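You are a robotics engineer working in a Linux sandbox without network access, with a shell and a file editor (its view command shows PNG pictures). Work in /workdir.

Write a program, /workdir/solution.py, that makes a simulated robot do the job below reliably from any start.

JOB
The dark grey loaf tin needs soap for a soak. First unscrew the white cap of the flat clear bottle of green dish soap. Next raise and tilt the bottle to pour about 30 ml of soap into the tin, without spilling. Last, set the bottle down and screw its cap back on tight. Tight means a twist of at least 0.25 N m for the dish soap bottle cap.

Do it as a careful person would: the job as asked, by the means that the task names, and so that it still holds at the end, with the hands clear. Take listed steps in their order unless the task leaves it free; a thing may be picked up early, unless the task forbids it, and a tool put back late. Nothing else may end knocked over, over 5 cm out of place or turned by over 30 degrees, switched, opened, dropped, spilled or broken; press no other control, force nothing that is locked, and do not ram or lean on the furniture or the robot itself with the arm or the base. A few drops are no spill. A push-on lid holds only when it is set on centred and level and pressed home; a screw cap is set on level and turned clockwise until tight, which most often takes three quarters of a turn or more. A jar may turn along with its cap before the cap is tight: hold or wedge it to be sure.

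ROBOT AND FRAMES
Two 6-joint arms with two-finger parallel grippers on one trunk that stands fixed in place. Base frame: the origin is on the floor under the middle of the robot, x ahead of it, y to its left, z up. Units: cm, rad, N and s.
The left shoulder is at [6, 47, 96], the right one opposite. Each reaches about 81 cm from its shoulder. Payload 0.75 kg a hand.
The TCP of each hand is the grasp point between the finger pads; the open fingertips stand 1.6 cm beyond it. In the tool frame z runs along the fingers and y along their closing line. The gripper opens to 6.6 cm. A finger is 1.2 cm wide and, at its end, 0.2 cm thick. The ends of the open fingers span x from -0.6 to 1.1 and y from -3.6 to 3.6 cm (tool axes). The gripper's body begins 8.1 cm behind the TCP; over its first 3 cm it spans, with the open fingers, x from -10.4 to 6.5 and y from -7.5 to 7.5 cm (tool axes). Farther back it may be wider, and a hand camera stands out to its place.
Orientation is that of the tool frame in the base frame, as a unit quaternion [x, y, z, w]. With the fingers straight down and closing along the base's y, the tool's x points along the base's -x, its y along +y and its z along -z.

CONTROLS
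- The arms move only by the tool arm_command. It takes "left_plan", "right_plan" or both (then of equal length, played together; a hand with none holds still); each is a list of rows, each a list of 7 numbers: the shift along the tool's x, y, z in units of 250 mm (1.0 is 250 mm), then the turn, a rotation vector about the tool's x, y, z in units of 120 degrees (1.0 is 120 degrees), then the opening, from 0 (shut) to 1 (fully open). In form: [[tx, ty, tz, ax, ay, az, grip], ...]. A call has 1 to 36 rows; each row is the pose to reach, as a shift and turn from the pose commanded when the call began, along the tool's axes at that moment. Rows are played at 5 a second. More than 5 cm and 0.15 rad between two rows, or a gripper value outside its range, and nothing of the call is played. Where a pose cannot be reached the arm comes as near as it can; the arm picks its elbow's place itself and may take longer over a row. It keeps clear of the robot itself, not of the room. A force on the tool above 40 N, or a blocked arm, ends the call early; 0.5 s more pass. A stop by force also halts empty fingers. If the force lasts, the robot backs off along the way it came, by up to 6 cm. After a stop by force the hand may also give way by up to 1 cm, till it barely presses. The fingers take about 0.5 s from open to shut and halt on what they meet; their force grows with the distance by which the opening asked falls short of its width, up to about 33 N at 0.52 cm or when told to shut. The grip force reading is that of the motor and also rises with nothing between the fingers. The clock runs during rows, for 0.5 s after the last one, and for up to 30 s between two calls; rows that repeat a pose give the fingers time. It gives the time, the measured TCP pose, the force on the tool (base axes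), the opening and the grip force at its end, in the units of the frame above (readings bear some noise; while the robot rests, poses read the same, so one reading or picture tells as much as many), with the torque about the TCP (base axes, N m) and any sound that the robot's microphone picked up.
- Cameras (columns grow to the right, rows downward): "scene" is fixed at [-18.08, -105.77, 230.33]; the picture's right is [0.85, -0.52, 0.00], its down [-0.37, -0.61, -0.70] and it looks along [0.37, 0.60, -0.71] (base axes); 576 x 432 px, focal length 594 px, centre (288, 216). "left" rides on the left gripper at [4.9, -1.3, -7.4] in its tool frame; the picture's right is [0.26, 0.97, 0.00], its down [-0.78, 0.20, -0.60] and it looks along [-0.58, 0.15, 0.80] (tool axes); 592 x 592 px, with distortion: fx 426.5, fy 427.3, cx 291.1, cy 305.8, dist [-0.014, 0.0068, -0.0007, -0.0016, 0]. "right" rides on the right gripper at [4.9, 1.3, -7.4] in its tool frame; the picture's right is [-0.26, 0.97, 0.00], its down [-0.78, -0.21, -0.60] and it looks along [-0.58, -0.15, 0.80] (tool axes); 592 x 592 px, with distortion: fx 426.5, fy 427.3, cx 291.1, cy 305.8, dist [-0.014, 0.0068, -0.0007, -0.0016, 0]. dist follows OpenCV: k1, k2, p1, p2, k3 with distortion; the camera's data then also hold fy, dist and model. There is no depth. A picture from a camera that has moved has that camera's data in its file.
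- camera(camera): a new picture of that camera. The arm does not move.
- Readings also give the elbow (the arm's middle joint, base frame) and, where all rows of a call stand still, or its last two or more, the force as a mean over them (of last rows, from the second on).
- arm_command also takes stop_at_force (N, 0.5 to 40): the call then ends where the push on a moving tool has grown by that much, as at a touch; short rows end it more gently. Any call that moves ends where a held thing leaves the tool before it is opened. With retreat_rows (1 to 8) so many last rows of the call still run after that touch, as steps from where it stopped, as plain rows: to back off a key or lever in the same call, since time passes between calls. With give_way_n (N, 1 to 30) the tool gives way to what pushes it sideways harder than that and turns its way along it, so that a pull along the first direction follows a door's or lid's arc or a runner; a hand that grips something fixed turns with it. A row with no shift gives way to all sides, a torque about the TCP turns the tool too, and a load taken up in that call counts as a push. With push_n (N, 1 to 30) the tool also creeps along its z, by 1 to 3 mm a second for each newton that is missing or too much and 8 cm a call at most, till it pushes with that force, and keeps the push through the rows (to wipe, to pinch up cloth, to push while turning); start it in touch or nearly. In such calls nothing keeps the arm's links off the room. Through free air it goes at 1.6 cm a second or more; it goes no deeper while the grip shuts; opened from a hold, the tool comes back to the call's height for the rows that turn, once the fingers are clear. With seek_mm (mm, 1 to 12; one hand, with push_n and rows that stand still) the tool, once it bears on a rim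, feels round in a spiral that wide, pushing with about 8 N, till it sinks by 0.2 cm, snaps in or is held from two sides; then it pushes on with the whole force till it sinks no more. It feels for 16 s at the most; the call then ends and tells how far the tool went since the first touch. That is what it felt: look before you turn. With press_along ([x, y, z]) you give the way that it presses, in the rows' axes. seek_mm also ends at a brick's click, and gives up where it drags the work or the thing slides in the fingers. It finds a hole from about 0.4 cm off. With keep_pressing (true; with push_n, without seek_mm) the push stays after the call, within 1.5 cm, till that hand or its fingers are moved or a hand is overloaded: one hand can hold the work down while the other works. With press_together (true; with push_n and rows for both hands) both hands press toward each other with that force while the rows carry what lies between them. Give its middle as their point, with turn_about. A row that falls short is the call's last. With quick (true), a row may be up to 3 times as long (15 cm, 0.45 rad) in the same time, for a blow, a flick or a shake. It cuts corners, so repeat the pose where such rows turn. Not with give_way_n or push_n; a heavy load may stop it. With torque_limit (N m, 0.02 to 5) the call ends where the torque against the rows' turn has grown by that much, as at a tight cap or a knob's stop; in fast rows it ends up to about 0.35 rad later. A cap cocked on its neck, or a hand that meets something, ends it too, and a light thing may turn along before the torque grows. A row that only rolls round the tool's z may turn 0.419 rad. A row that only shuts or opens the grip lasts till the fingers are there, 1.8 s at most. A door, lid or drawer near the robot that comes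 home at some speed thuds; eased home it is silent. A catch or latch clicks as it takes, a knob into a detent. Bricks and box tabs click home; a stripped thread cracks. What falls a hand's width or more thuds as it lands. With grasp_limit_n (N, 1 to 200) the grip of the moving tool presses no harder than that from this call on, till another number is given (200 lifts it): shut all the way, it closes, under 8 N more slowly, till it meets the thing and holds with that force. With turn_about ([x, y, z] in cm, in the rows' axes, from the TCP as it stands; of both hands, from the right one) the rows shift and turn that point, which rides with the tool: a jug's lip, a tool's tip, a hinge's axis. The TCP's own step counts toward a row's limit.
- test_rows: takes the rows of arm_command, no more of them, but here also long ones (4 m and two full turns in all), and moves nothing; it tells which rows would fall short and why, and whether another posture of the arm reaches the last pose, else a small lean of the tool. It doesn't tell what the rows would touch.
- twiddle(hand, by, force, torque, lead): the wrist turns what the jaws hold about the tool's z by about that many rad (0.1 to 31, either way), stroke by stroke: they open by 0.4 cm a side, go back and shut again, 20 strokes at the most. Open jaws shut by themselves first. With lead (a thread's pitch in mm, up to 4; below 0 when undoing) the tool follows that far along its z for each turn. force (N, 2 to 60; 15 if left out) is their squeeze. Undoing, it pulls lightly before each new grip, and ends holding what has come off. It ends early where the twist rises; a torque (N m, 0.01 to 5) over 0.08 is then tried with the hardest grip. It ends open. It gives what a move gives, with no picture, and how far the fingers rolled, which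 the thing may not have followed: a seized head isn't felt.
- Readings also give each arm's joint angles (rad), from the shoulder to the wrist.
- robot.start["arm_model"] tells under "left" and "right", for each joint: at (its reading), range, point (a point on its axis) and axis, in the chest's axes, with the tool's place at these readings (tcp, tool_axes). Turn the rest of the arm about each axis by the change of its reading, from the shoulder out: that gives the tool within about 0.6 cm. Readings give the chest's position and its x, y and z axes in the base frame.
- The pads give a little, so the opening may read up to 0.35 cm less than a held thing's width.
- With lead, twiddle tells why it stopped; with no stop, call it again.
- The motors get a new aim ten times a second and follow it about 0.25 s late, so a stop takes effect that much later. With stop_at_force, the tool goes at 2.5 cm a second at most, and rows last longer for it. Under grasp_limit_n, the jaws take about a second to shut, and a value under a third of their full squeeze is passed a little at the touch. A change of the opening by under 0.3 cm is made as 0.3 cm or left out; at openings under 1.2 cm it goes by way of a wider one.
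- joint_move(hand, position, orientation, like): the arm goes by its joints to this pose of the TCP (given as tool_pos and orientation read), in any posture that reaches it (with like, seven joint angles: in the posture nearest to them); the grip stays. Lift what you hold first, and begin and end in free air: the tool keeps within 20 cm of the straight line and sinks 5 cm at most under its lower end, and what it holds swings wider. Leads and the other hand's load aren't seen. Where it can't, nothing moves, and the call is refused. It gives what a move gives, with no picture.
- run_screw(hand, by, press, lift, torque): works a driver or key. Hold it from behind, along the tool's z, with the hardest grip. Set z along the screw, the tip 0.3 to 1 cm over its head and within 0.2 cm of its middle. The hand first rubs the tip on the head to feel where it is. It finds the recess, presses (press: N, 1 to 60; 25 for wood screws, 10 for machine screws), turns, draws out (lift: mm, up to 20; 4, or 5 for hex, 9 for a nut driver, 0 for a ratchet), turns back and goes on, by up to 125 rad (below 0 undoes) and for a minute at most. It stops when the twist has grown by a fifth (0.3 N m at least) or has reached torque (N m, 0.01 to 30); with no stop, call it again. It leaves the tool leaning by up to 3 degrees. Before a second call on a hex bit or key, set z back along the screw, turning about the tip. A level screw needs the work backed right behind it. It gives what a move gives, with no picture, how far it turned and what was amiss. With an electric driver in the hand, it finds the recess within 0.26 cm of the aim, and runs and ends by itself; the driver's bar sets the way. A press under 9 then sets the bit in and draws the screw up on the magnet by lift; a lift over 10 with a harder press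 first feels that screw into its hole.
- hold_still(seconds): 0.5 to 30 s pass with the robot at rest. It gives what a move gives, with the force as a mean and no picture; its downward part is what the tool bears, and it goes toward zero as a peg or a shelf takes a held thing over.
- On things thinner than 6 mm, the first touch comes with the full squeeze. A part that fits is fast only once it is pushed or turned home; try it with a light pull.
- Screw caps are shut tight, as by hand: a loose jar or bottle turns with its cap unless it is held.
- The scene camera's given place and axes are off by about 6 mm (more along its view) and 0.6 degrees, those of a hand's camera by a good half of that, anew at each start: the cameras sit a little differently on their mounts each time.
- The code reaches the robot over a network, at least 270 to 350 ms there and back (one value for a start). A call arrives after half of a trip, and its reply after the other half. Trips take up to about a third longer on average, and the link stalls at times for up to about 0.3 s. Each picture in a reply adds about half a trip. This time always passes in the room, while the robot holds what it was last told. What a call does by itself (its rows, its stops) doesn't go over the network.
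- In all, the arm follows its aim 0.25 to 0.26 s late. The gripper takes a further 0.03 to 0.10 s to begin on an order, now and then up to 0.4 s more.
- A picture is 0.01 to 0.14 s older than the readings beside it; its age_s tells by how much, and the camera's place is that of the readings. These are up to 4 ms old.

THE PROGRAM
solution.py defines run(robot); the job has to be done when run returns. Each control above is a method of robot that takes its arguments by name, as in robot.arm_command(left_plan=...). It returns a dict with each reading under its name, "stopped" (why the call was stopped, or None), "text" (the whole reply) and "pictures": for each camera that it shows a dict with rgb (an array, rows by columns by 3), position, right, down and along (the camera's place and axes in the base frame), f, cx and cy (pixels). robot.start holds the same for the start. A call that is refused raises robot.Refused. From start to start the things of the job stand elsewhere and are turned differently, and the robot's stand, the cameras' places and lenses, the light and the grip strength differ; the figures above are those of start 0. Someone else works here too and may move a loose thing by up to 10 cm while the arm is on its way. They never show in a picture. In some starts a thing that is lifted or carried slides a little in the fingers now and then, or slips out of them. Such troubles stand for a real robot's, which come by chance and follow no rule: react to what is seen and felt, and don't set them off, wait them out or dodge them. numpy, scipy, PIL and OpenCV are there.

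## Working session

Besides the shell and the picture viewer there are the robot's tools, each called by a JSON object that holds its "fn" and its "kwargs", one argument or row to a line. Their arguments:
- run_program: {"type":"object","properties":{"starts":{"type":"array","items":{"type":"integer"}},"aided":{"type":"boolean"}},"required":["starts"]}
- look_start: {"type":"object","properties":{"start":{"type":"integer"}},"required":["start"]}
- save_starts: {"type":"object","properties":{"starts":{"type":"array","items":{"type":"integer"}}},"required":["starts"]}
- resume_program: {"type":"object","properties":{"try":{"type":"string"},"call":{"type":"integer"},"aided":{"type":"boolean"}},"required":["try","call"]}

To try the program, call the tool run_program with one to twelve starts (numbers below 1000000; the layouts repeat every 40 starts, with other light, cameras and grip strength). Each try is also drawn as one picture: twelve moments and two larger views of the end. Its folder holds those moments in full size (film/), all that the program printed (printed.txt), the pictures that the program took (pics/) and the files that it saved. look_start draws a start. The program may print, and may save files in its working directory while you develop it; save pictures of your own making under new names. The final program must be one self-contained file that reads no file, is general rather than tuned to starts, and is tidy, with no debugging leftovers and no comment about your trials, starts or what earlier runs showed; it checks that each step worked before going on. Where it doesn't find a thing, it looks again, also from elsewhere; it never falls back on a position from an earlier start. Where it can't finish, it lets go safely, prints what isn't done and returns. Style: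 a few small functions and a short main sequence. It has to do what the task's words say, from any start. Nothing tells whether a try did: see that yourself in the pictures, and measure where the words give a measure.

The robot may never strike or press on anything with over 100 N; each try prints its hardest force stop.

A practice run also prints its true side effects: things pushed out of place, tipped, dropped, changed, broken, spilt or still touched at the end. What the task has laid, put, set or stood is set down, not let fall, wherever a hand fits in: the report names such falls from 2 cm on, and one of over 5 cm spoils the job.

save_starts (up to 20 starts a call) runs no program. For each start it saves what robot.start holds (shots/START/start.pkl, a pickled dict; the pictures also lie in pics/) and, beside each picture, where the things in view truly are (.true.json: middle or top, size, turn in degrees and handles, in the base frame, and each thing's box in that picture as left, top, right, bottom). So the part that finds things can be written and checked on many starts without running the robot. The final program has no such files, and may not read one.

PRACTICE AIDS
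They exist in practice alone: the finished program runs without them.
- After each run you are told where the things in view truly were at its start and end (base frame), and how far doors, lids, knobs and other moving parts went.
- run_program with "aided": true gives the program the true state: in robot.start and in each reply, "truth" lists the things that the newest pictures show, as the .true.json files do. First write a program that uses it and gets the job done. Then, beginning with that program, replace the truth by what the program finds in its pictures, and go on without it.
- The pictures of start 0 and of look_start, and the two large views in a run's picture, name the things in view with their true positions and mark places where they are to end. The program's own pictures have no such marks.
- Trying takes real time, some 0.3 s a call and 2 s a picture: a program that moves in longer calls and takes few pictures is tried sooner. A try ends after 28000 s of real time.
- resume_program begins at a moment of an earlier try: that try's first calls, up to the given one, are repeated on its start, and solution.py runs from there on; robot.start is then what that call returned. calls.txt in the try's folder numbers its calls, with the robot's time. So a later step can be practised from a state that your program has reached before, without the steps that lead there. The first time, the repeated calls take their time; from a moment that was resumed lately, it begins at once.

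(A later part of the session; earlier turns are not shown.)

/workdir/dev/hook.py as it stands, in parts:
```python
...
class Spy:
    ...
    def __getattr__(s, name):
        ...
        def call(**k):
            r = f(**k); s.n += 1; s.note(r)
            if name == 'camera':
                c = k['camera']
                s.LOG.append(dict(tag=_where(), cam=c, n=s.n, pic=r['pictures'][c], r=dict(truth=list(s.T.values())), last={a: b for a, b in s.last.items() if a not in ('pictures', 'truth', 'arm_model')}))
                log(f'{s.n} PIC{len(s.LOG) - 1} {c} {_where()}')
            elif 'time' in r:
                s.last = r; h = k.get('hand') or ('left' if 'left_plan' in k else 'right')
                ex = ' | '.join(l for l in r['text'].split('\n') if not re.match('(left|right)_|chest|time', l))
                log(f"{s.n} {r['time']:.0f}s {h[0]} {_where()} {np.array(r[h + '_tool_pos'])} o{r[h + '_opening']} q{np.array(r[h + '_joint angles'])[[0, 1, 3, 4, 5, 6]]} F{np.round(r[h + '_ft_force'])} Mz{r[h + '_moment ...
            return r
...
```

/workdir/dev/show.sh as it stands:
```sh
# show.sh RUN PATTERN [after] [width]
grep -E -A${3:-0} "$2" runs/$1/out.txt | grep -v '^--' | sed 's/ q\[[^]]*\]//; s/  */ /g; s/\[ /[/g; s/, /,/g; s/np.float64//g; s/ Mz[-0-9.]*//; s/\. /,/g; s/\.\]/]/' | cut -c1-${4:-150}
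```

```bash
cd /workdir; python dev/sum.py 024; sh dev/show.sh 024_start16 "fetch|square_up|NOTE|hold_bottle|unscrew" 0 175 | grep -v "PIC\|withdraw\|overview" | sed 's/<open_bottle//; s/stops so far.*//' | sed -n '8,62p'
```

```text
3 578s T.83 B.48 stir0 str1 Mz B[38.4,24.3,100.7] y-110 t0 C[90.9] y-150 t0 | dry8 2,4,7,12,13,17,21,23,24,27,28,29 at[-4.8 -1.5] off[-1.3 -1.0] shown1.0; STOP 175 395s r set_down<close_bottle approached as far as the arm can: row 7 (row 7: joint 3 at its end (1 is at ; STOP 177 404s r set_down<close_bottle  35 (right hand): the arm was blocked; the commanded pose is now the measure; STOP 181 420s r go<set_down<close_bottle approached as far as the arm can: row 1 (row 1: the arm can't take that pose; STOP 184 427s r go<set_down<close_bottle approached as far as the arm can: row 2 (row 2: the arm can't take that pose; STOP 186 430s r go<set_down<close_bottle approached as far as the arm can: row 4 (row 4: joint 2, 3 at its end (1 is ; STOP 189 441s r go<set_down<close_bottle approached as far as the arm can: row 2 (row 2: the arm is stretched; short ; STOP 192 449s r go<set_down<close_bottle approached as far as the arm can: row 2 (row 2: the arm is stretched; short ; STOP 195 457s r lower<set_down<close_bottle approached as far as the arm can: row 2 (row 2: the arm is stretched; short ; STOP 200 474s r rest<set_down<close_bottle approached as far as the arm can: row 3 (row 3: the arm is stretched; short ; "The job is not finished: it found no way there; nothing moved"; STOP 214 506s r go<withdraw<let_go<give_up  17 (right hand): the arm was blocked (hand on something outside); the comma; STOP 218 521s r go<withdraw<let_go<give_up approached as far as the arm can: row 1 (row 1: the arm can't take that pose; STOP 221 529s r rest<withdraw<let_go<give_up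 approached as far as the arm can: row 1 (row 1: the arm can't take that pose; STOP 224 534s r go<withdraw<let_go<give_up approached as far as the arm can: row 4 (row 4: joint 3 at its end (1 is at ; STOP 226 537s r go<withdraw<let_go<give_up approached as far as the arm can: row 7 (row 7: joint 3 at its end (1 is at ; STOP 228 547s r go<withdraw<let_go<give_up  36 (right hand): the arm was blocked; the commanded pose is now the measure
10 517s T.86 B.51 C.79 O.48 stir6 str4 Mz.52,.56 B[31.7,19.9,100.7] y-115 t0 C[110.8] y126 t0 | dry6 2,2,11,14,14,21,21,24,28 at[-2.6 0.1] off[0.4 -0.5] shown1.0
16 436s T.79 B.47 stir0 str1 Mz B[46.2,22.5,100.7] y64 t0 C[111.1] y-31 t0 | STOP 97 267s l roll<unscrew<open_bottle approached as far as the arm can: row 9 (row 9: joint 5 at its end (1 is at ; STOP 120 319s l roll<unscrew<open_bottle  10 (left hand): the held thing left the tool; the commanded pose is now the; STOP 122 323s l roll<unscrew<open_bottle approached as far as the arm can: row 9 (row 9: joint 5, 6 at its end (1 is ; STOP 148 384s l roll<unscrew<open_bottle  10 (left hand): the held thing left the tool; the commanded pose is now the; STOP 150 388s l roll<unscrew<open_bottle approached as far as the arm can: row 8 (row 8: joint 5, 6 at its end (1 is ; STOP 160 407s l go<unscrew<open_bottle  3 (left hand): the force on the tool passed its limit at 40 N (the readings; "The job is not finished: the cap didn't come off"
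17 576s T.78 B.50 C.74 O.54 stir1 str2 Mz.58,.54 B[38.6,25.2,100.7] y64 t0 C[110.8] y-95 t0 | drag_tin dragged=[-5.84 -7.26 0.]; dry8 6,9,13,15,18,20,22,25,27,28,28,29 at[-7.5 0.7] off[1.5 0.4] shown1.0; drag_tin dragged=[-0.22 0.15 0.]
24 485s T.80 B.50 C.78 O.46 stir4 str2 Mz.32,.58 B[32.3,15.7,100.7] y-112 t0 C[110.8] y92 t0 | dry6 2,6,12,13,17,22,26,26,28,30 at[0.6 1.3] off[0.9 -1.1] shown0.9
31 469s T.75 B.46 C.73 O.49 stir4 str2 Mz.24,.47 B[29.9,22.2,100.7] y-112 t0 C[110.8] y94 t0 | dry8 8,11,11,13,17,17,22,24,27,30 at[-2.2 0.3] off[2.2 -0.3] shown0.9
37 525s T.81 B.49 C.84 O.48 stir3 str2 Mz.55,.6 B[35.0,24.6,100.7] y-110 t0 C[110.8] y114 t0 | drag_tin dragged=[-1.42 -1.24 0.]; dry8 2,6,11,11,17,17,25,25,29 at[-1.5 -0.3] off[0.4 0.2] shown1.0
38 567s T.65 B.47 C.71 O.41 stir16 str2 Mz.59,.55 B[31.1,17.6,100.7] y68 t0 C[110.8] y-78 t0 | dry8 5,5,10,13,16,16,20,21,23,25,28,28,29,30 at[-7.3 1.4] off[-0.2 2.7] shown0.8
16 56s r fingers<fetch [67.49 -10.79 111.91] o2.84 F[-9,-7,0] B[69.2,-11.9,100.7] y-27 t1 C[69.2,-12.1,110.8] y-27 t1 right joints allow a turn about the tool's z 
17 57s r rest<fetch [67.46 -10.74 111.9 ] o2.84 F[-6,-2,-3] B[69.2,-12.0,100.7] y-27 t0 C[69.2,-12.0,110.8] y-27 t0 right joints allow a turn about the tool's z of
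 NOTE choose_spot spot=[40,21,90] 
20 61s r go<fetch [67.52 -10.5 112.38] o2.84 F[-0,1,-10] B[69.0,-11.7,101.2] y-27 t1 C[69.2,-11.8,111.3] y-27 t1 right joints allow a turn about the tool's z of: [
21 63s r go<fetch [67.29 -10.6 113.57] o2.84 F[18,10,-2] B[69.0,-11.7,102.3] y-27 t1 C[69.0,-11.9,112.4] y-27 t1 right joints allow a turn about the tool's z of: [
22 65s r glide<fetch [59.38 -6.67 113.98] o2.84 F[18,12,-2] B[61.3,-7.7,102.8] y-20 t1 C[61.2,-7.9,112.9] y-20 t1 right joints allow a turn about the tool's z of: 
23 67s r glide<fetch [51.41 -2.53 113.98] o2.84 F[16,14,-2] B[53.4,-3.4,102.8] y-13 t1 C[53.4,-3.6,112.9] y-13 t1 right joints allow a turn about the tool's z of: 
24 69s r go<glide<fetch [47.4 -0.46 114.25] o2.84 F[12,14,-1] B[49.5,-1.3,103.1] y-10 t1 C[49.4,-1.5,113.2] y-10 t1 right joints allow a turn about the tool's z of
25 70s r go<glide<fetch [47.4 -0.22 113.45] o2.84 F[-4,-4,0] B[49.4,-1.2,102.3] y-9 t0 C[49.4,-1.2,112.4] y-9 t0 right joints allow a turn about the tool's z of: [
26 72s r glide<fetch [44.41 8.48 112.77] o2.84 F[-10,-14,-4] B[46.4,7.6,101.6] y-3 t0 C[46.4,7.6,111.7] y-3 t1 right joints allow a turn about the tool's z of: [3.
27 75s r glide<fetch [41.54 16.9 112.61] o2.84 F[-12,-21,-5] B[43.5,16.2,101.5] y3 t1 C[43.6,16.2,111.6] y3 t1 right joints allow a turn about the tool's z of: [3.
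28 77s r go<glide<fetch [40.04 21.19 112.42] o2.84 F[-13,-27,-6] B[42.0,20.6,101.3] y6 t1 C[42.1,20.6,111.4] y6 t1 right joints allow a turn about the tool's z of:
29 78s r go<glide<fetch [40.02 21.19 112.9 ] o2.84 F[0,1,-6] B[42.0,20.6,101.8] y6 t1 C[42.1,20.6,111.9] y6 t1 right joints allow a turn about the tool's z of: [3.
30 80s r lower<fetch [40.15 21.11 112.07] o2.84 F[12,28,1] B[42.2,20.6,101.0] y6 t1 C[42.3,20.5,111.1] y6 t1 right joints allow a turn about the tool's z of: [3.14
31 82s r lower<fetch [40.07 21.1 111.84] o2.84 F[7,23,1] B[42.2,20.6,100.7] y6 t0 C[42.2,20.5,110.8] y6 t0 right joints allow a turn about the tool's z of: [3.142,
32 89s l go<park<let_go<fetch [29.7 44.79 122.29] o6.6 F[10,-2,10] B[42.3,20.5,100.7] y6 t0 C[42.3,20.4,110.8] y6 t0 left joints allow a turn about the tool's z of
33 92s l go<park<let_go<fetch [26.38 47.26 120.74] o6.6 F[9,-2,9] B[42.3,20.5,100.8] y6 t0 C[42.3,20.4,110.9] y6 t0 left joints allow a turn about the tool's z of:
40 105s l go<close_in<from_above<square_up [33.8 25.99 117.47] o6.6 F[-11,9,-11] B[42.5,20.6,100.7] y6 t0 C[42.5,20.6,110.8] y6 t0 left joints allow a turn about t
42 112s l go<close_in<from_above<square_up [41.65 22.43 114.85] o6.6 F[-18,11,-14] B[42.5,20.6,100.7] y6 t0 C[42.5,20.6,110.8] y6 t0 left joints allow a turn about
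44 125s l go<from_above<square_up [42.52 22.12 114.85] o6.6 F[-4,2,-1] B[42.5,20.6,100.7] y6 t0 C[42.5,20.6,110.8] y6 t0 left joints allow a turn about the tool's 
46 131s l go<grip_cap<square_up [42.86 22.02 115.08] o6.6 F[-20,14,-17] B[42.5,20.6,100.7] y6 t0 C[42.5,20.6,110.8] y6 t0 left joints allow a turn about the tool's
47 133s l go<grip_cap<square_up [42.91 22.07 112.49] o6.6 F[5,-4,7] B[42.5,20.6,100.7] y6 t0 C[42.5,20.6,110.8] y6 t0 left joints allow a turn about the tool's z o
48 134s l go<grip_cap<square_up [42.89 22.09 111.66] o6.6 F[8,-5,8] B[42.5,20.6,100.7] y6 t0 C[42.5,20.6,110.8] y6 t0 left joints allow a turn about the tool's z o
49 135s l go<grip_cap<square_up [42.93 22.06 111.7 ] o6.6 F[-18,12,-14] B[42.5,20.6,100.7] y6 t0 C[42.5,20.6,110.8] y6 t0 left joints allow a turn about the tool's
50 136s l go<grip_cap<square_up [42.9 22.12 112.11] o6.6 F[-14,9,-13] B[42.5,20.6,100.7] y6 t0 C[42.5,20.6,110.8] y6 t0 left joints allow a turn about the tool's z
51 138s l rest<grip_cap<square_up [42.99 22.23 112.12] o6.6 F[-12,7,-11] B[42.5,20.6,100.7] y6 t0 C[42.5,20.6,110.8] y6 t0 left joints allow a turn about the tool'
52 139s l fingers<grip_cap<square_up [43,22.24 112.13] o2.84 F[-11,7,-3] B[42.5,20.6,100.7] y6 t0 C[42.4,20.6,110.8] y6 t0 left joints allow a turn about the tool'
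53 141s l roll<square_up [43.01 22.27 112.1 ] o2.84 F[4,-3,6] B[43.1,20.6,100.7] y56 t1 C[43.0,20.6,110.8] y57 t1 left joints allow a turn about the tool's z of: [
57 148s l go<close_in<from_above<square_up [36.48 26.43 117.41] o6.6 F[2,-0,-4] B[43.2,20.6,100.7] y57 t0 C[43.2,20.6,110.8] y57 t0 left joints allow a turn about 
58 149s l go<close_in<from_above<square_up [36.07 26.65 118.2 ] o6.6 F[1,-1,-9] B[43.2,20.6,100.7] y57 t0 C[43.2,20.6,110.8] y57 t0 left joints allow a turn about 
60 156s l go<close_in<from_above<square_up [42.84 22.6 114.81] o6.6 F[-19,12,-13] B[43.2,20.6,100.7] y57 t0 C[43.2,20.6,110.8] y57 t0 left joints allow a turn abou
62 168s l go<from_above<square_up [43.22 22.24 114.73] o6.6 F[-8,6,-7] B[43.2,20.6,100.7] y57 t0 C[43.2,20.6,110.8] y57 t0 left joints allow a turn about the tool'
64 177s l go<park<square_up [30.51 45.02 121.35] o6.6 F[11,-2,10] B[43.2,20.6,100.7] y57 t0 C[43.2,20.6,110.8] y57 t0 left joints allow a turn about the tool's z o
65 179s l go<park<square_up [26.82 47.12 120.79] o6.6 F[10,0,12] B[43.2,20.6,100.7] y57 t0 C[43.2,20.6,110.8] y57 t0 left joints allow a turn about the tool's z of
66 187s r go<close_in<from_front<hold_bottle [37.72 11.12 118.6 ] o6.6 F[-9,-14,-4] B[43.2,20.6,100.7] y57 t0 C[43.2,20.6,110.8] y57 t0 right joints allow a turn a
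67 189s r go<close_in<from_front<hold_bottle [37.9 11.22 118.66] o6.6 F[-8,-15,-4] B[43.2,20.6,100.7] y57 t0 C[43.2,20.6,110.8] y57 t0 right joints allow a turn ab
69 195s r go<close_in<from_front<hold_bottle [38.62 15.88 115.4 ] o6.6 F[-12,-19,-4] B[43.2,20.6,100.7] y57 t0 C[43.2,20.6,110.8] y57 t0 right joints allow a turn 
71 207s r go<hold_bottle [37.73 13.82 115.02] o6.6 F[9,20,-0] B[43.2,20.6,100.7] y57 t0 C[43.2,20.6,110.8] y57 t0 right joints allow a turn about the tool's z of: 
72 209s r go<hold_bottle [37.76 13.79 115.13] o6.6 F[7,13,-0] B[43.2,20.6,100.7] y57 t0 C[43.2,20.6,110.8] y57 t0 right joints allow a turn about the tool's z of: 
73 211s r go<hold_bottle [37.98 14.77 104.13] o6.6 F[2,2,5] B[43.2,20.6,100.7] y57 t0 C[43.2,20.6,110.8] y57 t0 right joints allow a turn about the tool's z of: [3
74 212s r fingers<grip_waist<hold_bottle [37.98 14.77 104.07] o6.6 F[1,1,5] B[43.2,20.6,100.7] y57 t0 C[43.2,20.6,110.8] y57 t0 right joints allow a turn about the
75 215s r go<grip_waist<hold_bottle [41.4 20.95 104.33] o6.6 F[-12,-25,1] B[43.2,20.6,100.7] y57 t0 C[43.2,20.6,110.8] y57 t0 right joints allow a turn about the t
76 217s r fingers<grip_waist<hold_bottle [41.3 21.08 104.34] o3.94 F[-1,-4,4] B[43.5,20.5,100.7] y57 t2 C[43.7,20.4,110.8] y57 t2 right joints allow a turn about t
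77 218s r rest<grip_waist<hold_bottle [41.29 21.09 104.33] o3.94 F[-10,-19,2] B[43.4,20.5,100.7] y57 t2 C[43.7,20.4,110.8] y57 t2 right joints allow a turn about t
 NOTE hold_bottle offset=[-2.4 -0.95 0,] 
78 221s l go<close_in<from_above<unscrew [36.78 26.5 118.51] o6.6 F[-13,9,-13] B[43.4,20.6,100.7] y57 t1 C[43.7,20.5,110.8] y57 t1 left joints allow a turn about t
80 227s l go<close_in<from_above<unscrew [43.62 22.07 115.02] o6.6 F[-7,4,-2] B[43.4,20.6,100.7] y57 t1 C[43.7,20.5,110.8] y57 t1 left joints allow a turn about th
82 240s l go<from_above<unscrew [44.01 21.83 114.82] o6.6 F[-14,9,-10] B[43.4,20.6,100.7] y57 t1 C[43.6,20.6,110.8] y57 t1 left joints allow a turn about the tool'
84 243s l go<grip_cap<unscrew [44.16 21.76 115.09] o6.6 F[-5,4,-4] B[43.4,20.6,100.7] y57 t1 C[43.6,20.6,110.8] y57 t1 left joints allow a turn about the tool's z 
85 245s l go<grip_cap<unscrew [44.21 21.9 112.67] o6.6 F[1,-2,5] B[43.4,20.6,100.7] y57 t1 C[43.6,20.6,110.8] y57 t1 left joints allow a turn about the tool's z of
86 246s l go<grip_cap<unscrew [44.18 22.02 111.91] o6.6 F[-12,7,-8] B[43.4,20.6,100.7] y57 t1 C[43.6,20.6,110.8] y57 t1 left joints allow a turn about the tool's z
87 247s l go<grip_cap<unscrew [44.12 21.99 111.61] o6.6 F[-10,7,-6] B[43.4,20.6,100.7] y57 t1 C[43.6,20.6,110.8] y57 t1 left joints allow a turn about the tool's z
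88 248s l go<grip_cap<unscrew [44.07 21.95 111.62] o6.6 F[-9,6,-8] B[43.4,20.6,100.7] y57 t1 C[43.6,20.6,110.8] y57 t1 left joints allow a turn about the tool's z 
89 250s l rest<grip_cap<unscrew [44.08 21.96 111.65] o6.6 F[-2,-0,1] B[43.4,20.6,100.7] y57 t1 C[43.6,20.6,110.8] y57 t1 left joints allow a turn about the tool's 
90 251s l fingers<grip_cap<unscrew [43.98 21.66 111.72] o2.88 F[-14,7,-5] B[43.4,20.7,100.7] y57 t1 C[43.5,20.7,110.8] y57 t1 left joints allow a turn about the to
```

```bash
cd /workdir && grep -n -B9 -A3 "not finished" runs/024_start3/out.txt | sed 's/  */ /g; s/<close_bottle//' | cut -c1-420
```

```text
232-192 449s r go<set_down [ 39.89 24.45 108.36] o3.76 q[ 1.12 1.25 0.03 0.15 0.29 -0.07] F[2. 5. 3.] Mz-0.05 B[39.8, 25.2, 105.7] y-114 t3 C[26.7, 46.8, 119.1] y-129 t2 right hand out of reach, approached as far as the arm can: row 2 (row 2: the arm is stretched; short by 0.7 cm and 0.0 rad) | right joints allow a turn about the tool's z of: [2.443, -4.189] | stops so far: 1
233-193 451s r go<set_down [ 39.85 24.42 107.06] o3.73 q[ 1.12 1.25 0.03 0.12 0.35 -0.04] F[1. 5. 2.] Mz-0.1 B[39.8, 25.0, 104.6] y-114 t3 C[26.7, 46.8, 119.1] y-129 t2 stops so far: 1
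234-194 455s r go<set_down [ 39.46 24.61 109.65] o3.73 q[ 1.11 1.25 0.04 0.34 0.22 -0.26] F[-3. 14. 8.] Mz0.1 B[39.4, 25.5, 107.3] y-112 t12 C[26.7, 46.8, 119.1] y-129 t2 right joints allow a turn about the tool's z of: [2.793, -3.142] | stops so far: 1
235-195 457s r lower<set_down [ 39.74 24.54 107.75] o3.73 q[ 1.12 1.26 0.03 0.13 0.31 -0.05] F[4. 6. 3.] Mz-0.01 B[39.7, 25.2, 105.3] y-114 t6 C[26.7, 46.8, 119.1] y-129 t2 right hand out of reach, approached as far as the arm can: row 2 (row 2: the arm is stretched; short by 0.9 cm and 0.017 rad) | right joints allow a turn about the tool's z of: [2.443, -4.363] | stops so far: 1
236-196 459s r lower<set_down [ 40.04 24.34 106.41] o3.73 q[1.12 1.26 0.03 0.05 0.37 0.04] F[3. 5. 1.] Mz-0.03 B[40.0, 24.9, 104.0] y-115 t3 C[26.7, 46.8, 119.1] y-129 t2 stops so far: 1
237-197 467s r lower<set_down [ 39.62 24.62 107.74] o3.73 q[ 1.12 1.25 0.04 0.15 0.3 -0.08] F[ 4. 16. 7.] Mz0.03 B[39.6, 25.3, 105.3] y-113 t6 C[26.7, 46.8, 119.1] y-129 t2 right joints allow a turn about the tool's z of: [2.967, -3.142] | stops so far: 1
238-198 471s r lower<set_down [ 39.52 24.63 108.42] o3.73 q[ 1.11 1.25 0.03 0.33 0.28 -0.24] F[ 1. 13. 8.] Mz0.1 B[39.4, 25.4, 106.0] y-111 t8 C[26.7, 46.8, 119.1] y-129 t2 right joints allow a turn about the tool's z of: [2.793, -3.142] | stops so far: 1
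239-199 472s r lower<set_down [ 39.53 24.62 108.44] o3.73 q[ 1.11 1.25 0.03 0.33 0.28 -0.24] F[-0. 12. 6.] Mz0.06 B[39.4, 25.4, 106.0] y-111 t8 C[26.7, 46.8, 119.1] y-129 t2 right joints allow a turn about the tool's z of: [2.793, -3.142] | stops so far: 1
240-200 474s r rest<set_down [ 39.27 24.48 105.15] o3.73 q[ 1.11 1.26 0.03 0.21 0.44 -0.13] F[4. 8. 3.] Mz-0.07 B[39.2, 25.0, 102.7] y-111 t1 C[26.8, 46.8, 119.1] y-129 t2 right hand out of reach, approached as far as the arm can: row 3 (row 3: the arm is stretched; short by 2.0 cm and 0.052 rad) | right joints allow a turn about the tool's z of: [1.745, -4.712] | stops so far: 1
241:SAYS The job is not finished: it found no way there; nothing moved
242-201 477s l go<lay_cap_down<give_up [ 35.84 35.19 117.36] o2.86 q[ 0.38 -0.06 1.25 -0. 1.95 0. ] F[-11. 5. -10.] Mz-0.02 B[39.1, 25.0, 102.6] y-111 t1 C[35.7, 35.2, 116.6] y-151 t2 left joints allow a turn about the tool's z of: [2.967, -2.967] | stops so far: 1
243-202 479s l glide<lay_cap_down<give_up [ 35.92 35.08 107.89] o2.86 q[ 0.38 -0.11 1.63 -0.01 1.64 0.01] F[14. -4. 4.] Mz-0.04 B[39.1, 25.0, 102.6] y-111 t1 C[35.8, 35.0, 107.1] y-150 t3 left joints allow a turn about the tool's z of: [2.967, -2.967] | stops so far: 1
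244-203 481s l glide<lay_cap_down<give_up [35.74 35.14 99.17] o2.86 q[ 0.38 -0.09 1.91 -0.01 1.34 0.01] F[2. 1. 6.] Mz0.08 B[39.1, 25.0, 102.6] y-111 t1 C[35.7, 35.0, 98.4] y-150 t2 left joints allow a turn about the tool's z of: [2.967, -2.967] | stops so far: 1
```

```bash
cd /workdir && sed -i "s/re.match('(left|right)_|chest|time', l))/re.match('(left|right)(_| joints allow)|chest|time|stops so', l))/" dev/hook.py; f(){ sed 's/  */ /g; s/\[ /[/g; s/, /,/g; s/<close_bottle//; s/<open_bottle//; s/\(left\|right\) joints allow[^]]*\]//; s/ Mz[-0-9.]*//; s/stops so far.*//; s/hand out of reach,approached as far as the arm can//'; }; grep -E "^(11[0-9]|12[0-9]|17[3-7]) " runs/024_start3/out.txt | grep -v "PIC\|roll<pour" | f | sed 's/ C\[.*t[0-9]* / /' | cut -c1-250; echo; grep -E "^(9[2-9]|10[0-6]) " runs/024_start16/out.txt | f | cut -c1-230
```

```text
110 300s l rest<watch_tin<aim_mouth<pour [49.02 30.03 123.13] o2.86 q[0.22 0.26 0.72 0.36 1.74 1.52] F[-1. 1. -0.] B[59.3,7.6,107.7] y-149 t68 
173 390s r set_down [57.79 9.33 114.27] o3.8 q[0.93 1.04 0.26 -1.05 0.48 0.55] F[-2. -7. 5.] B[58.8,8.7,111.8] y-150 t29 
174 392s r set_down [57.4 8.93 116.17] o3.77 q[0.93 1.1 0.08 -0.89 0.54 0.87] F[6. 5. 9.] B[57.9,9.4,113.7] y-151 t6 
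175 395s r set_down [52.98 13.09 111.06] o3.77 q[0.98 1.12 0.06 -0.51 0.66 0.46] F[-10. -11. -15.] B[53.1,13.2,108.4] y-142 t8 by 2.1 cm and 0.052 rad) | 
176 396s r set_down [53.05 13.25 110.54] o3.76 q[0.99 1.13 0.07 -0.52 0.65 0.46] F[9. 9. 10.] B[53.2,13.3,107.9] y-142 t8 
177 404s r set_down [38.51 16.62 115.84] o3.77 q[1.11 0.97 0.03 -0.07 1.01 0.04] F[5. 9. 5.] B[38.4,16.3,113.1] y-121 t22 hand): the arm was blocked; the commanded pose is now the measured one  | 

92 256s l roll<unscrew [44.01 21.57 111.87] o2.88 q[0.58 0.6 0.47 0.02 2.2 0. ] F[-13. 5. -6.] B[43.3,20.7,100.7] y58 t0 C[43.3,20.7,111.0] y-142 t0 
93 257s l fingers<unscrew [44.16 21.88 111.91] o5.28 q[0.58 0.6 0.47 0.02 2.2 0.01] F[-7. 3. -4.] B[43.3,20.7,100.7] y58 t0 C[43.4,20.7,111.0] y-142 t0 
94 260s l roll<unscrew [44.2 22.01 111.9 ] o5.28 q[0.57 0.6 0.48 0.01 2.2 -2.78] F[-4. 2. -3.] B[43.3,20.7,100.7] y58 t0 C[43.4,20.7,111.0] y-142 t0 
95 261s l fingers<unscrew [43.98 21.66 111.89] o2.86 q[0.58 0.6 0.47 0.02 2.2 -2.78] F[-5. -0. 0.] B[43.2,20.7,100.7] y58 t0 C[43.3,20.8,111.0] y-142 t0 
96 264s l roll<unscrew [43.96 21.68 112.03] o2.86 q[0.58 0.6 0.47 0.02 2.2 0.12] F[-4. 1. -2.] B[43.3,20.7,100.7] y58 t1 C[43.5,20.7,111.1] y25 t1 
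97 267s l roll<unscrew [43.84 21.59 112.01] o2.86 q[0.58 0.59 0.48 0.02 2.19 2.2 ] F[9. -8. 10.] B[43.3,20.7,100.7] y58 t0 C[43.3,20.8,111.2] y143 t3 left : row 9 (row 9: joint 5 at its end (1 is at the shoulder); short by 0.3 cm 
98 268s l roll<unscrew [43.81 21.6 112. ] o2.86 q[0.58 0.59 0.49 0.02 2.19 2.2 ] F[6. -4. 13.] B[43.3,20.7,100.7] y58 t0 C[43.3,20.8,111.1] y144 t3 
99 270s l go<unscrew [44.4 21.31 112.41] o2.86 q[0.58 0.59 0.47 0.03 2.17 2.2 ] F[18. -14. 10.] B[43.5,20.6,100.7] y58 t1 C[43.8,20.5,111.6] y144 t0 
100 271s l fingers<unscrew [44.41 21.31 112.43] o2.86 q[0.58 0.59 0.47 0.03 2.16 2.2 ] F[15. -13. 9.] B[43.5,20.6,100.7] y58 t1 C[43.9,20.5,111.7] y144 t0 
101 273s r right_height<unscrew [41.34 21.15 104.32] o3.92 q[1.09 0.92 0.86 -0.1 -0.27 -0.03] F[1. 2. 4.] B[43.5,20.6,100.7] y58 t1 C[43.9,20.5,111.7] y144 t0 
102 274s l go<unscrew [43.96 21.62 112.12] o2.86 q[0.58 0.54 0.57 0.04 2.11 2.2 ] F[18. -14. 10.] B[43.4,20.7,100.7] y58 t1 C[43.6,20.7,111.5] y144 t1 
103 275s l rest<withdraw<unscrew [44.02 21.56 111.97] o2.86 q[0.58 0.53 0.58 0.04 2.1 2.2 ] F[16. -13. 14.] B[43.4,20.6,100.7] y58 t1 C[43.6,20.6,111.3] y144 t1 
104 276s l fingers<withdraw<unscrew [44.1 21.63 112.04] o6.58 q[0.57 0.54 0.57 0.03 2.11 2.2 ] F[-6. 3. -7.] B[43.4,20.6,100.7] y58 t1 C[43.6,20.6,111.1] y138 t1 
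105 278s l go<withdraw<unscrew [44.37 21.83 116.51] o6.58 q[0.56 0.53 0.42 0.04 2.13 2.21] F[20. -13. 15.] B[43.4,20.7,100.7] y58 t1 C[43.6,20.6,111.1] y138 t1 
106 285s l go<close_in<from_above<unscrew [36.87 26.61 118.79] o6.58 q[0.58 0.14 0.95 0. 2.04 0.01] F[14. -9. 11.] B[43.4,20.7,100.7] y58 t1 C[43.5,20.6,111.1] y138 t1 
```

```bash
cd /workdir && f(){ sed 's/  */ /g; s/\[ /[/g; s/, /,/g; s/<close_bottle//; s/<open_bottle//; s/\(left\|right\) joints allow[^]]*\]//; s/ Mz[-0-9.]*//; s/stops so far.*//; s/ q\[[^]]*\]//; s/<seat_cap//; s/ F\[[^]]*\]//'; }; grep -E "NOTE hold|aim_mouth<pour|FIT TIN|FIT BOTTLE" runs/024_start38/out.txt | grep -v "PIC\| l " | f | sed 's/ C\[.*//' | tail -12; grep -E "FIT (CAP|OPEN)|over_neck |bear_down<seat|stir|waist<set" runs/024_start38/out.txt | grep -v PIC | f | sed 's/bear_down<//; s/ y[-0-9]*//g' | cut -c1-140
```

```text
 FIT BOTTLE 0.51 [31.71 17.65 90.64 244.15 -1.52 -0.24] err[0.21 -0.45 0.64] yaw-7
 FIT BOTTLE 0.76 [29.86 18.89 89.85 77.89 2.63 0.33] err[-1.64 0.79 -0.15] yaw7
 FIT BOTTLE 0.71 [29.8 18.83 90.02 250.63 2.68 -0.14] err[-1.7 0.73 0.02] yaw-0
 NOTE hold_bottle offset=[-1.45 1.01 -0. ] 
 FIT BOTTLE 0.54 [30.85 18.12 90.71 70.26 -1.86 -0.8 ] err[-0.95 0.02 0.71] yaw-1
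 FIT BOTTLE 0.51 [31.26 17.99 90.58 65.57 -1.4 -0.16] err[-0.64 -0.21 0.58] yaw-5
 FIT BOTTLE 0.47 [32.27 17.7 90.7 63.88 -1.08 1.4 ] err[0.37 -0.5 0.7 ] yaw-7
102 288s r go<carry<aim_mouth<pour [51.56 14.27 113.6 ] o3.67 B[52.8,12.7,110.2] y34 t8
103 290s r go<carry<aim_mouth<pour [51.82 14.15 113.45] o3.67 B[54.0,11.1,110.5] y37 t30
104 292s r go<aim_mouth<pour [51.79 13.92 109.12] o3.67 B[54.7,9.5,108.1] y39 t69
105 293s r rest<aim_mouth<pour [51.77 13.86 107.74] o3.67 B[54.7,9.5,106.7] y39 t70
 FIT TIN 0.65 [50.84 24.82 90.27 68.81 -1.16 -1.7 ] err[-0.46 0.02 0.27] yaw-2
189 419s r fingers<grip_waist<set_down [30.38 18.88 103.08] o6.59 B[33.0,17.6,100.7] t2 C[26.8,46.7,118.3] t1 
190 420s r go<grip_waist<set_down [30.46 18.8 103.19] o6.59 B[32.6,18.0,100.7] t1 C[26.8,46.7,118.3] t1 
191 421s r go<grip_waist<set_down [29.62 18.65 103.69] o6.59 B[32.8,17.9,100.7] t0 C[26.7,46.7,118.3] t1 
192 422s r go<grip_waist<set_down [29.6 18.93 103.7 ] o6.59 B[32.8,17.9,100.7] t0 C[26.7,46.7,118.3] t1 
193 424s r go<grip_waist<set_down [29.8 18.82 102.99] o6.59 B[32.8,17.9,100.7] t0 C[26.7,46.7,118.3] t1 
194 425s r fingers<grip_waist<set_down [29.8 18.81 102.9 ] o3.82 B[32.0,18.3,100.8] t5 C[26.7,46.7,118.3] t1 
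195 426s r rest<grip_waist<set_down [29.75 18.84 102.9 ] o3.82 B[32.0,18.3,100.8] t5 C[26.7,46.7,118.3] t1 
 FIT CAP 0.71 [30.19 19.63 93.07 0. 1.19 0.25] err[0.19 -0.87 0.67]aw-12
 FIT OPEN 0.41 [30.7 18.07 89.55 66.72 -1.06 -5.7 ] err[-1.3 -0.33 -0.55]aw-1
 NOTE over_neck seat=[31.75 17.79 111.95] [30.71 18.36 111.45]
204 446s l bear_down [30.52 18.44 112.92] o2.92 B[31.7,18.5,100.8] t6 C[30.8,18.9,111.3] t2 
205 449s l stir [30.47 18.48 112.89] o2.92 B[31.7,18.5,100.8] t6 C[30.7,18.9,111.3] t1 
206 453s l stir [30.38 18.52 112.86] o2.92 B[31.6,18.5,100.8] t6 C[30.7,19.0,111.2] t1 
207 456s l stir [30.35 18.56 112.86] o2.92 B[31.6,18.5,100.8] t6 C[30.6,19.0,111.2] t1 
208 459s l stir [30.42 18.76 112.81] o2.92 B[31.5,18.5,100.8] t5 C[30.7,19.2,111.2] t5 
209 462s l stir [30.29 18.79 112.78] o2.92 B[31.5,18.6,100.8] t6 C[30.6,19.2,111.1] t6 
210 466s l stir [30.24 18.81 112.74] o2.92 B[31.5,18.6,100.8] t6 C[30.6,19.2,111.1] t6 
 FIT CAP 0.73 [30.28 19.76 93.25 0. -3.23 -4.98] err[0.08 -0.74 0.65]aw-11
 FIT OPEN 0.42 [30.76 18.35 89.79 68.06 -2.44 -4.74] err[-0.94 -0.15 -0.31]aw0
 NOTE over_neck seat=[31.75 17.79 111.95] [30.67 18.58 111.61]
220 481s l bear_down [30.99 18.48 112.71] o2.92 B[31.6,18.5,100.8] t3 C[31.3,18.9,111.2] t3 
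221 484s l stir [30.89 18.53 112.71] o2.92 B[31.5,18.5,100.8] t3 C[31.2,19.0,111.2] t3 
222 487s l stir [30.88 18.51 112.7 ] o2.92 B[31.5,18.5,100.8] t3 C[31.2,18.9,111.2] t3 
223 491s l stir [30.85 18.47 112.7 ] o2.92 B[31.6,18.5,100.8] t3 C[31.2,18.9,111.1] t3 
224 494s l stir [30.78 18.59 112.65] o2.92 B[31.5,18.5,100.8] t4 C[31.1,19.0,111.2] t4 
225 497s l stir [30.87 18.4 112.62] o2.92 B[31.8,18.5,100.8] t4 C[31.2,18.8,111.1] t4 
226 500s l stir [30.78 18.48 112.6 ] o2.92 B[31.6,18.6,100.8] t3 C[31.1,18.9,111.1] t3 
 FIT CAP 0.72 [30.2 19.77 92.99 0. -3.35 -4.03] err[0.1 -0.73 0.59]aw-10
 FIT OPEN 0.42 [31.31 18. 90.25 68.31 -0.93 -1.41] err[-0.39 -0.5 0.15]aw0
 NOTE over_neck seat=[31.75 17.79 111.95] [30.95 18.34 111.85]
237 517s l bear_down [30.92 18.34 113.76] o2.92 B[31.7,18.5,100.8] t3 C[31.2,18.7,112.3] t3 
238 520s l stir [30.96 18.56 113.75] o2.92 B[31.8,18.4,100.8] t2 C[31.3,18.9,112.3] t3 
239 523s l stir [30.92 18.59 113.72] o2.92 B[31.7,18.5,100.7] t3 C[31.2,19.0,112.3] t4 
240 526s l stir [30.87 18.49 113.25] o2.92 B[31.7,18.5,100.7] t3 C[31.2,18.9,111.8] t4 
241 530s l stir [30.9 18.33 112.62] o2.92 B[31.6,18.5,100.7] t2 C[31.2,18.7,111.1] t2 
```

```bash
cd /workdir && cat src/a_head.py src/b_arm.py
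```

```text
"""Pour about 30 ml of dish soap into the loaf tin and close the bottle again.

The right hand carries, holds and tilts the bottle; the left hand works the cap and watches.
Lengths are in cm; angles are in degrees, except for joints and turns of the cap (rad).
"""
import cv2
import numpy as np
from scipy import ndimage, optimize
from scipy.spatial.transform import Rotation

UP = np.array([0.0, 0.0, 1.0])
COUNTER = 90.0                       # height of the worktop
CAP_HEIGHT, CAP_TOP = 1.8, 21.7
MOUTH_HEIGHT, WAIST_HEIGHT = 21.3, 13.0
SOAP = 30.0                          # ml
FILM = 0.27                          # depth of a puddle of soap
READY = 70                           # tilt of the bottle at which no soap runs yet
POUR_REACH = 78.5                    # of the bottle's mouth from the right shoulder, with some to spare


class Failed(Exception):
    """A step didn't work."""


class Slipped(Failed):
    """A hand has lost what it held."""


def turn(axis, degrees):
    return Rotation.from_rotvec(np.asarray(axis, float) * np.radians(degrees)).as_matrix()


def ahead(heading):
    return turn(UP, heading)[:, 0]


def attitude(heading, pitch, roll=0.0):
    """Tool axes with the fingers along heading, pitch below level; at roll 0 the camera is underneath."""
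    return turn(UP, heading) @ turn([0, 1, 0], 90 + pitch) @ turn(UP, roll)


def unit(v):
    return v / (np.linalg.norm(v, axis=-1, keepdims=True) + 1e-12)


def wrap(angle, period):
    return (angle + period / 2) % period - period / 2


# ---------------------------------------------------------------- arms

class Arm:
    """One arm: its kinematics, its last readings, and moves that make up for joint friction."""
    UPPER, FORE, HAND, CRANK = 30.59, 29.99, 19.97, 0.196
    SINK = np.array([0, 0.013, 0, 0, 0, 0, 0])           # lets the stretched arm down by about a centimetre

    def __init__(self, robot, name):
        self.robot, self.name = robot, name
        self.side = 1 if name == "right" else -1
        self.shoulder = np.array([6.0, -47.0 * self.side, 96.0])
        self.lag = np.radians([[-0.15, 0.1, 0, -0.1, 0, -0.2, 0], [0.2, 2.2, 0, 1.0, 0, 0.4, 0]])
        self.limits = np.transpose(robot.start["arm_model"][name]["range"]) * 0.99
        self.limits[0, 3] = self.CRANK + 0.06
        self.way = np.zeros(7, int)          # row of self.lag that holds for each joint
        self.grip = 1.0
        self.read(robot.start)
        self.aim = (self.pos, self.axes)

    def read(self, reply):
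        self.pos = np.array(reply[self.name + "_tool_pos"])
        self.axes = Rotation.from_quat(reply[self.name + "_orientation"]).as_matrix()
        self.joints = np.array(reply[self.name + "_joint angles"])
        self.opening = reply[self.name + "_opening"]
        return reply

    def facing(self, point):
        return np.degrees(np.arctan2(point[1] - self.shoulder[1], point[0] - self.shoulder[0]))

    def distance(self, points):
        return np.linalg.norm((points - self.shoulder)[..., :2], axis=-1)

    def stretch(self, pos, axes):
        """Distance of the wrist from the shoulder as a share of the most there is."""
        return np.linalg.norm(pos - self.HAND * axes[:, 2] - self.shoulder) / (self.UPPER + self.FORE)

    def pose_of(self, q):
        pan, upper, fore = self.side * q[0], q[1] + self.CRANK, q[1] + q[3]
        axes = (Rotation.from_euler("ZY", [pan, fore])
                * Rotation.from_euler("ZYZ", [self.side * q[4], q[5], self.side * q[6]])).as_matrix()
        out = self.UPPER * np.sin(upper) + self.FORE * np.sin(fore)
        high = self.UPPER * np.cos(upper) + self.FORE * np.cos(fore)
        return self.shoulder + [out * np.cos(pan), out * np.sin(pan), high] + self.HAND * axes[:, 2], axes

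    def joints_for(self, pos, axes):
        wrist = (pos - self.HAND * axes[:, 2] - self.shoulder) / max(self.stretch(pos, axes) / 0.999, 1)
        a, b, d = self.UPPER, self.FORE, np.linalg.norm(wrist)
        pan, lean = np.arctan2(wrist[1], wrist[0]), np.arccos(wrist[2] / d)
        upper = lean - np.arccos((a * a + d * d - b * b) / (2 * a * d)) - self.CRANK
        fore = lean + np.arccos((b * b + d * d - a * a) / (2 * b * d))
        m = Rotation.from_euler("ZY", [pan, fore]).as_matrix().T @ axes
        twist, bend = np.arctan2(m[1, 2], m[0, 2]), np.arccos(np.clip(m[2, 2], -1, 1))
        roll = np.arctan2(m[1, 0] - m[0, 1], m[0, 0] + m[1, 1]) - twist
        options = [np.array([self.side * pan, upper, 0, fore - upper, self.side * wrap(twist + flip, 2 * np.pi),
                             sign * bend, self.side * wrap(roll - flip, 2 * np.pi)])
                   for flip, sign in ((0, 1), (np.pi, -1))]
        return min(options, key=lambda q: abs(q[4] - self.joints[4]) + 1.5 * (q[5] * self.joints[5] < 0)
                   + 8 * max(abs(q[4]) - 2.6, 0))

    def send(self, poses, **options):
        """Play poses as they are; returns why the arm stopped early, or None."""
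        while poses:
            (pos, axes), rows = self.aim, []
            for p, r in poses[:36]:
                spin = Rotation.from_matrix(axes.T @ r).as_rotvec(degrees=True)
                if np.linalg.norm(spin) > 170:
                    break
                rows.append([*(axes.T @ (p - pos) / 25), *spin / 120, self.grip])
            reply = self.read(self.robot.arm_command(**{self.name + "_plan": np.array(rows).tolist()}, **options))
            if reply["stopped"]:
                self.aim = (self.pos, self.axes)
                return reply["stopped"]
            if "out of reach" in reply["text"]:      # the pose that the rows count from is no longer known
                self.aim = (self.pos, self.axes)
                self.read(self.robot.joint_move(hand=self.name, position=self.pos.tolist(), like=self.joints.tolist(),
                                                orientation=reply[self.name + "_orientation"]))
                return "out of reach"
            self.aim, poses = poses[len(rows) - 1], poses[len(rows):]
        return None

    def drive(self, goal, step=4.0):
        """Go by the joints, asking for as much more as friction will hold each of them back."""
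        for _ in range(4):
            self.way = np.where(np.abs(goal - self.joints) > 0.0015, goal < self.joints, self.way)
            first, end = np.clip([self.joints, goal] - self.lag[self.way, range(7)], *self.limits)
            length = np.linalg.norm(self.pose_of(end)[0] - self.pose_of(first)[0])
            count = int(1.6 * max(length / step, np.abs(end - first).max() / 0.13)) + 2
            poses = [self.aim]
            for share in 0.5 - 0.5 * np.cos(np.linspace(0, np.pi, count + 1)[1:]):
                poses += between(poses[-1], self.pose_of(first + share * (end - first)))
            stopped = self.send(poses[1:])
            if not stopped:
                return end
            if "left the tool" in stopped:
                raise Slipped(f"the {self.name} hand lost what it held")
            if "force" in stopped and self.stretch(self.pos, self.axes) < 0.91:
                break                                # only a stretched arm reads its friction as such a force
            step /= 2
        raise Failed(f"the {self.name} arm was stopped: {stopped}")

    def go(self, pos, axes=None, within=0.6, step=4.0):
        """Move through free air, and again while the readings are too far off; lean outward if the reach needs it."""
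        axes = self.axes if axes is None else axes
        outward = unit(np.cross(axes[:, 2], pos - self.shoulder))
        goals = [np.clip(self.joints_for(pos, turn(outward, lean) @ axes), *self.limits) for lean in range(9)]
        goal = min(goals, key=lambda q: round(np.linalg.norm(self.pose_of(q)[0] - pos), 1))
        if np.linalg.norm(self.pose_of(goal)[0] - pos) > within:
            raise Failed(f"the {self.name} arm can't reach {np.round(pos)}")
        for _ in range(4):
            for_real = np.abs(goal - self.joints) > 0.0015
            asked = self.drive(goal, step)
            for j in (0, 1, 3, 5):
                if for_real[j]:
                    self.lag[self.way[j], j] = np.clip(self.joints[j] - asked[j], -0.1, 0.1)
            if np.linalg.norm(self.pos - self.pose_of(goal)[0]) < within:
                break

    def rest(self, press=0.0):
        """Take the strain off the joints, which would creep under it; bear down from the shoulder instead."""
        easy = self.joints - self.lag.mean(axis=0) + press * self.SINK
        self.send(between(self.aim, self.pose_of(np.clip(easy, *self.limits))))

    def bear_down(self, poses, **options):
        """Play poses while the tool creeps along its fingers to keep a light push."""
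        height = self.pos[2]
        stopped = self.send(poses, push_n=2, **options)
        if not stopped:
            self.aim = (self.aim[0] + (self.pos[2] - height) * UP, self.aim[1])
        return stopped

    def glide(self, pos, axes):
        """Carry something along the straight line."""
        for pose in between((self.pos, self.axes), (pos, axes))[1:-1:2]:
            self.drive(self.joints_for(*pose), step=2.5)
        self.go(pos, axes, step=2.5)

    def roll(self, angle, rise=0.0, rate=0.35, **options):
        """Turn the wrist about the fingers (rad, clockwise seen from the wrist)."""
        pos, axes = self.aim
        return self.send([(pos + rise * s * UP, axes @ turn(UP, np.degrees(angle * s)))
                          for s in np.linspace(0, 1, int(abs(angle) / rate) + 2)[1:]], **options)

    def fingers(self, grip):
        self.grip = grip
        self.send([self.aim] * 2)
        return self.opening

    def lower(self, pos, axes):
        """Sink to pos, and on until what the hand holds bears on something."""
        asked = self.drive(self.joints_for(pos, axes), step=0.6)
        for count in range(8):
            height = self.pos[2]
            stopped = self.send([self.pose_of(asked + (count + share / 3) * self.SINK) for share in (1, 2, 3)])
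            if stopped or height - self.pos[2] < 0.3:
                return
        raise Failed(f"what the {self.name} hand holds found no footing")

    def withdraw(self, distance):
        """Open the fingers and draw them straight back."""
        self.rest()
        self.fingers(1)
        self.go(self.pos - distance * self.axes[:, 2], within=2.5, step=2)

    def stir(self, radius):
        """Lead the fingertips round a small circle from the wrist, which has the least friction, bearing down."""
        pos, axes = self.aim
        leans = [turn(ahead(way), np.degrees(radius / self.HAND)) @ axes for way in range(0, 361, 36)]
        self.bear_down([(pos + self.HAND * (lean - axes)[:, 2], lean) for lean in leans + [axes]])

    def look(self):
        return View(self.robot.camera(camera=self.name)["pictures"][self.name], self)


def between(start, end):
    """Poses on the straight way to end, each within a row's reach of the one before."""
    shift, spin = end[0] - start[0], Rotation.from_matrix(end[1] @ start[1].T)
    count = int(max(np.linalg.norm(shift) / 4.8, spin.magnitude() / 0.145)) + 1
    return [(start[0] + shift * s, (spin ** s).as_matrix() @ start[1]) for s in np.arange(1, count + 1) / count]
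```

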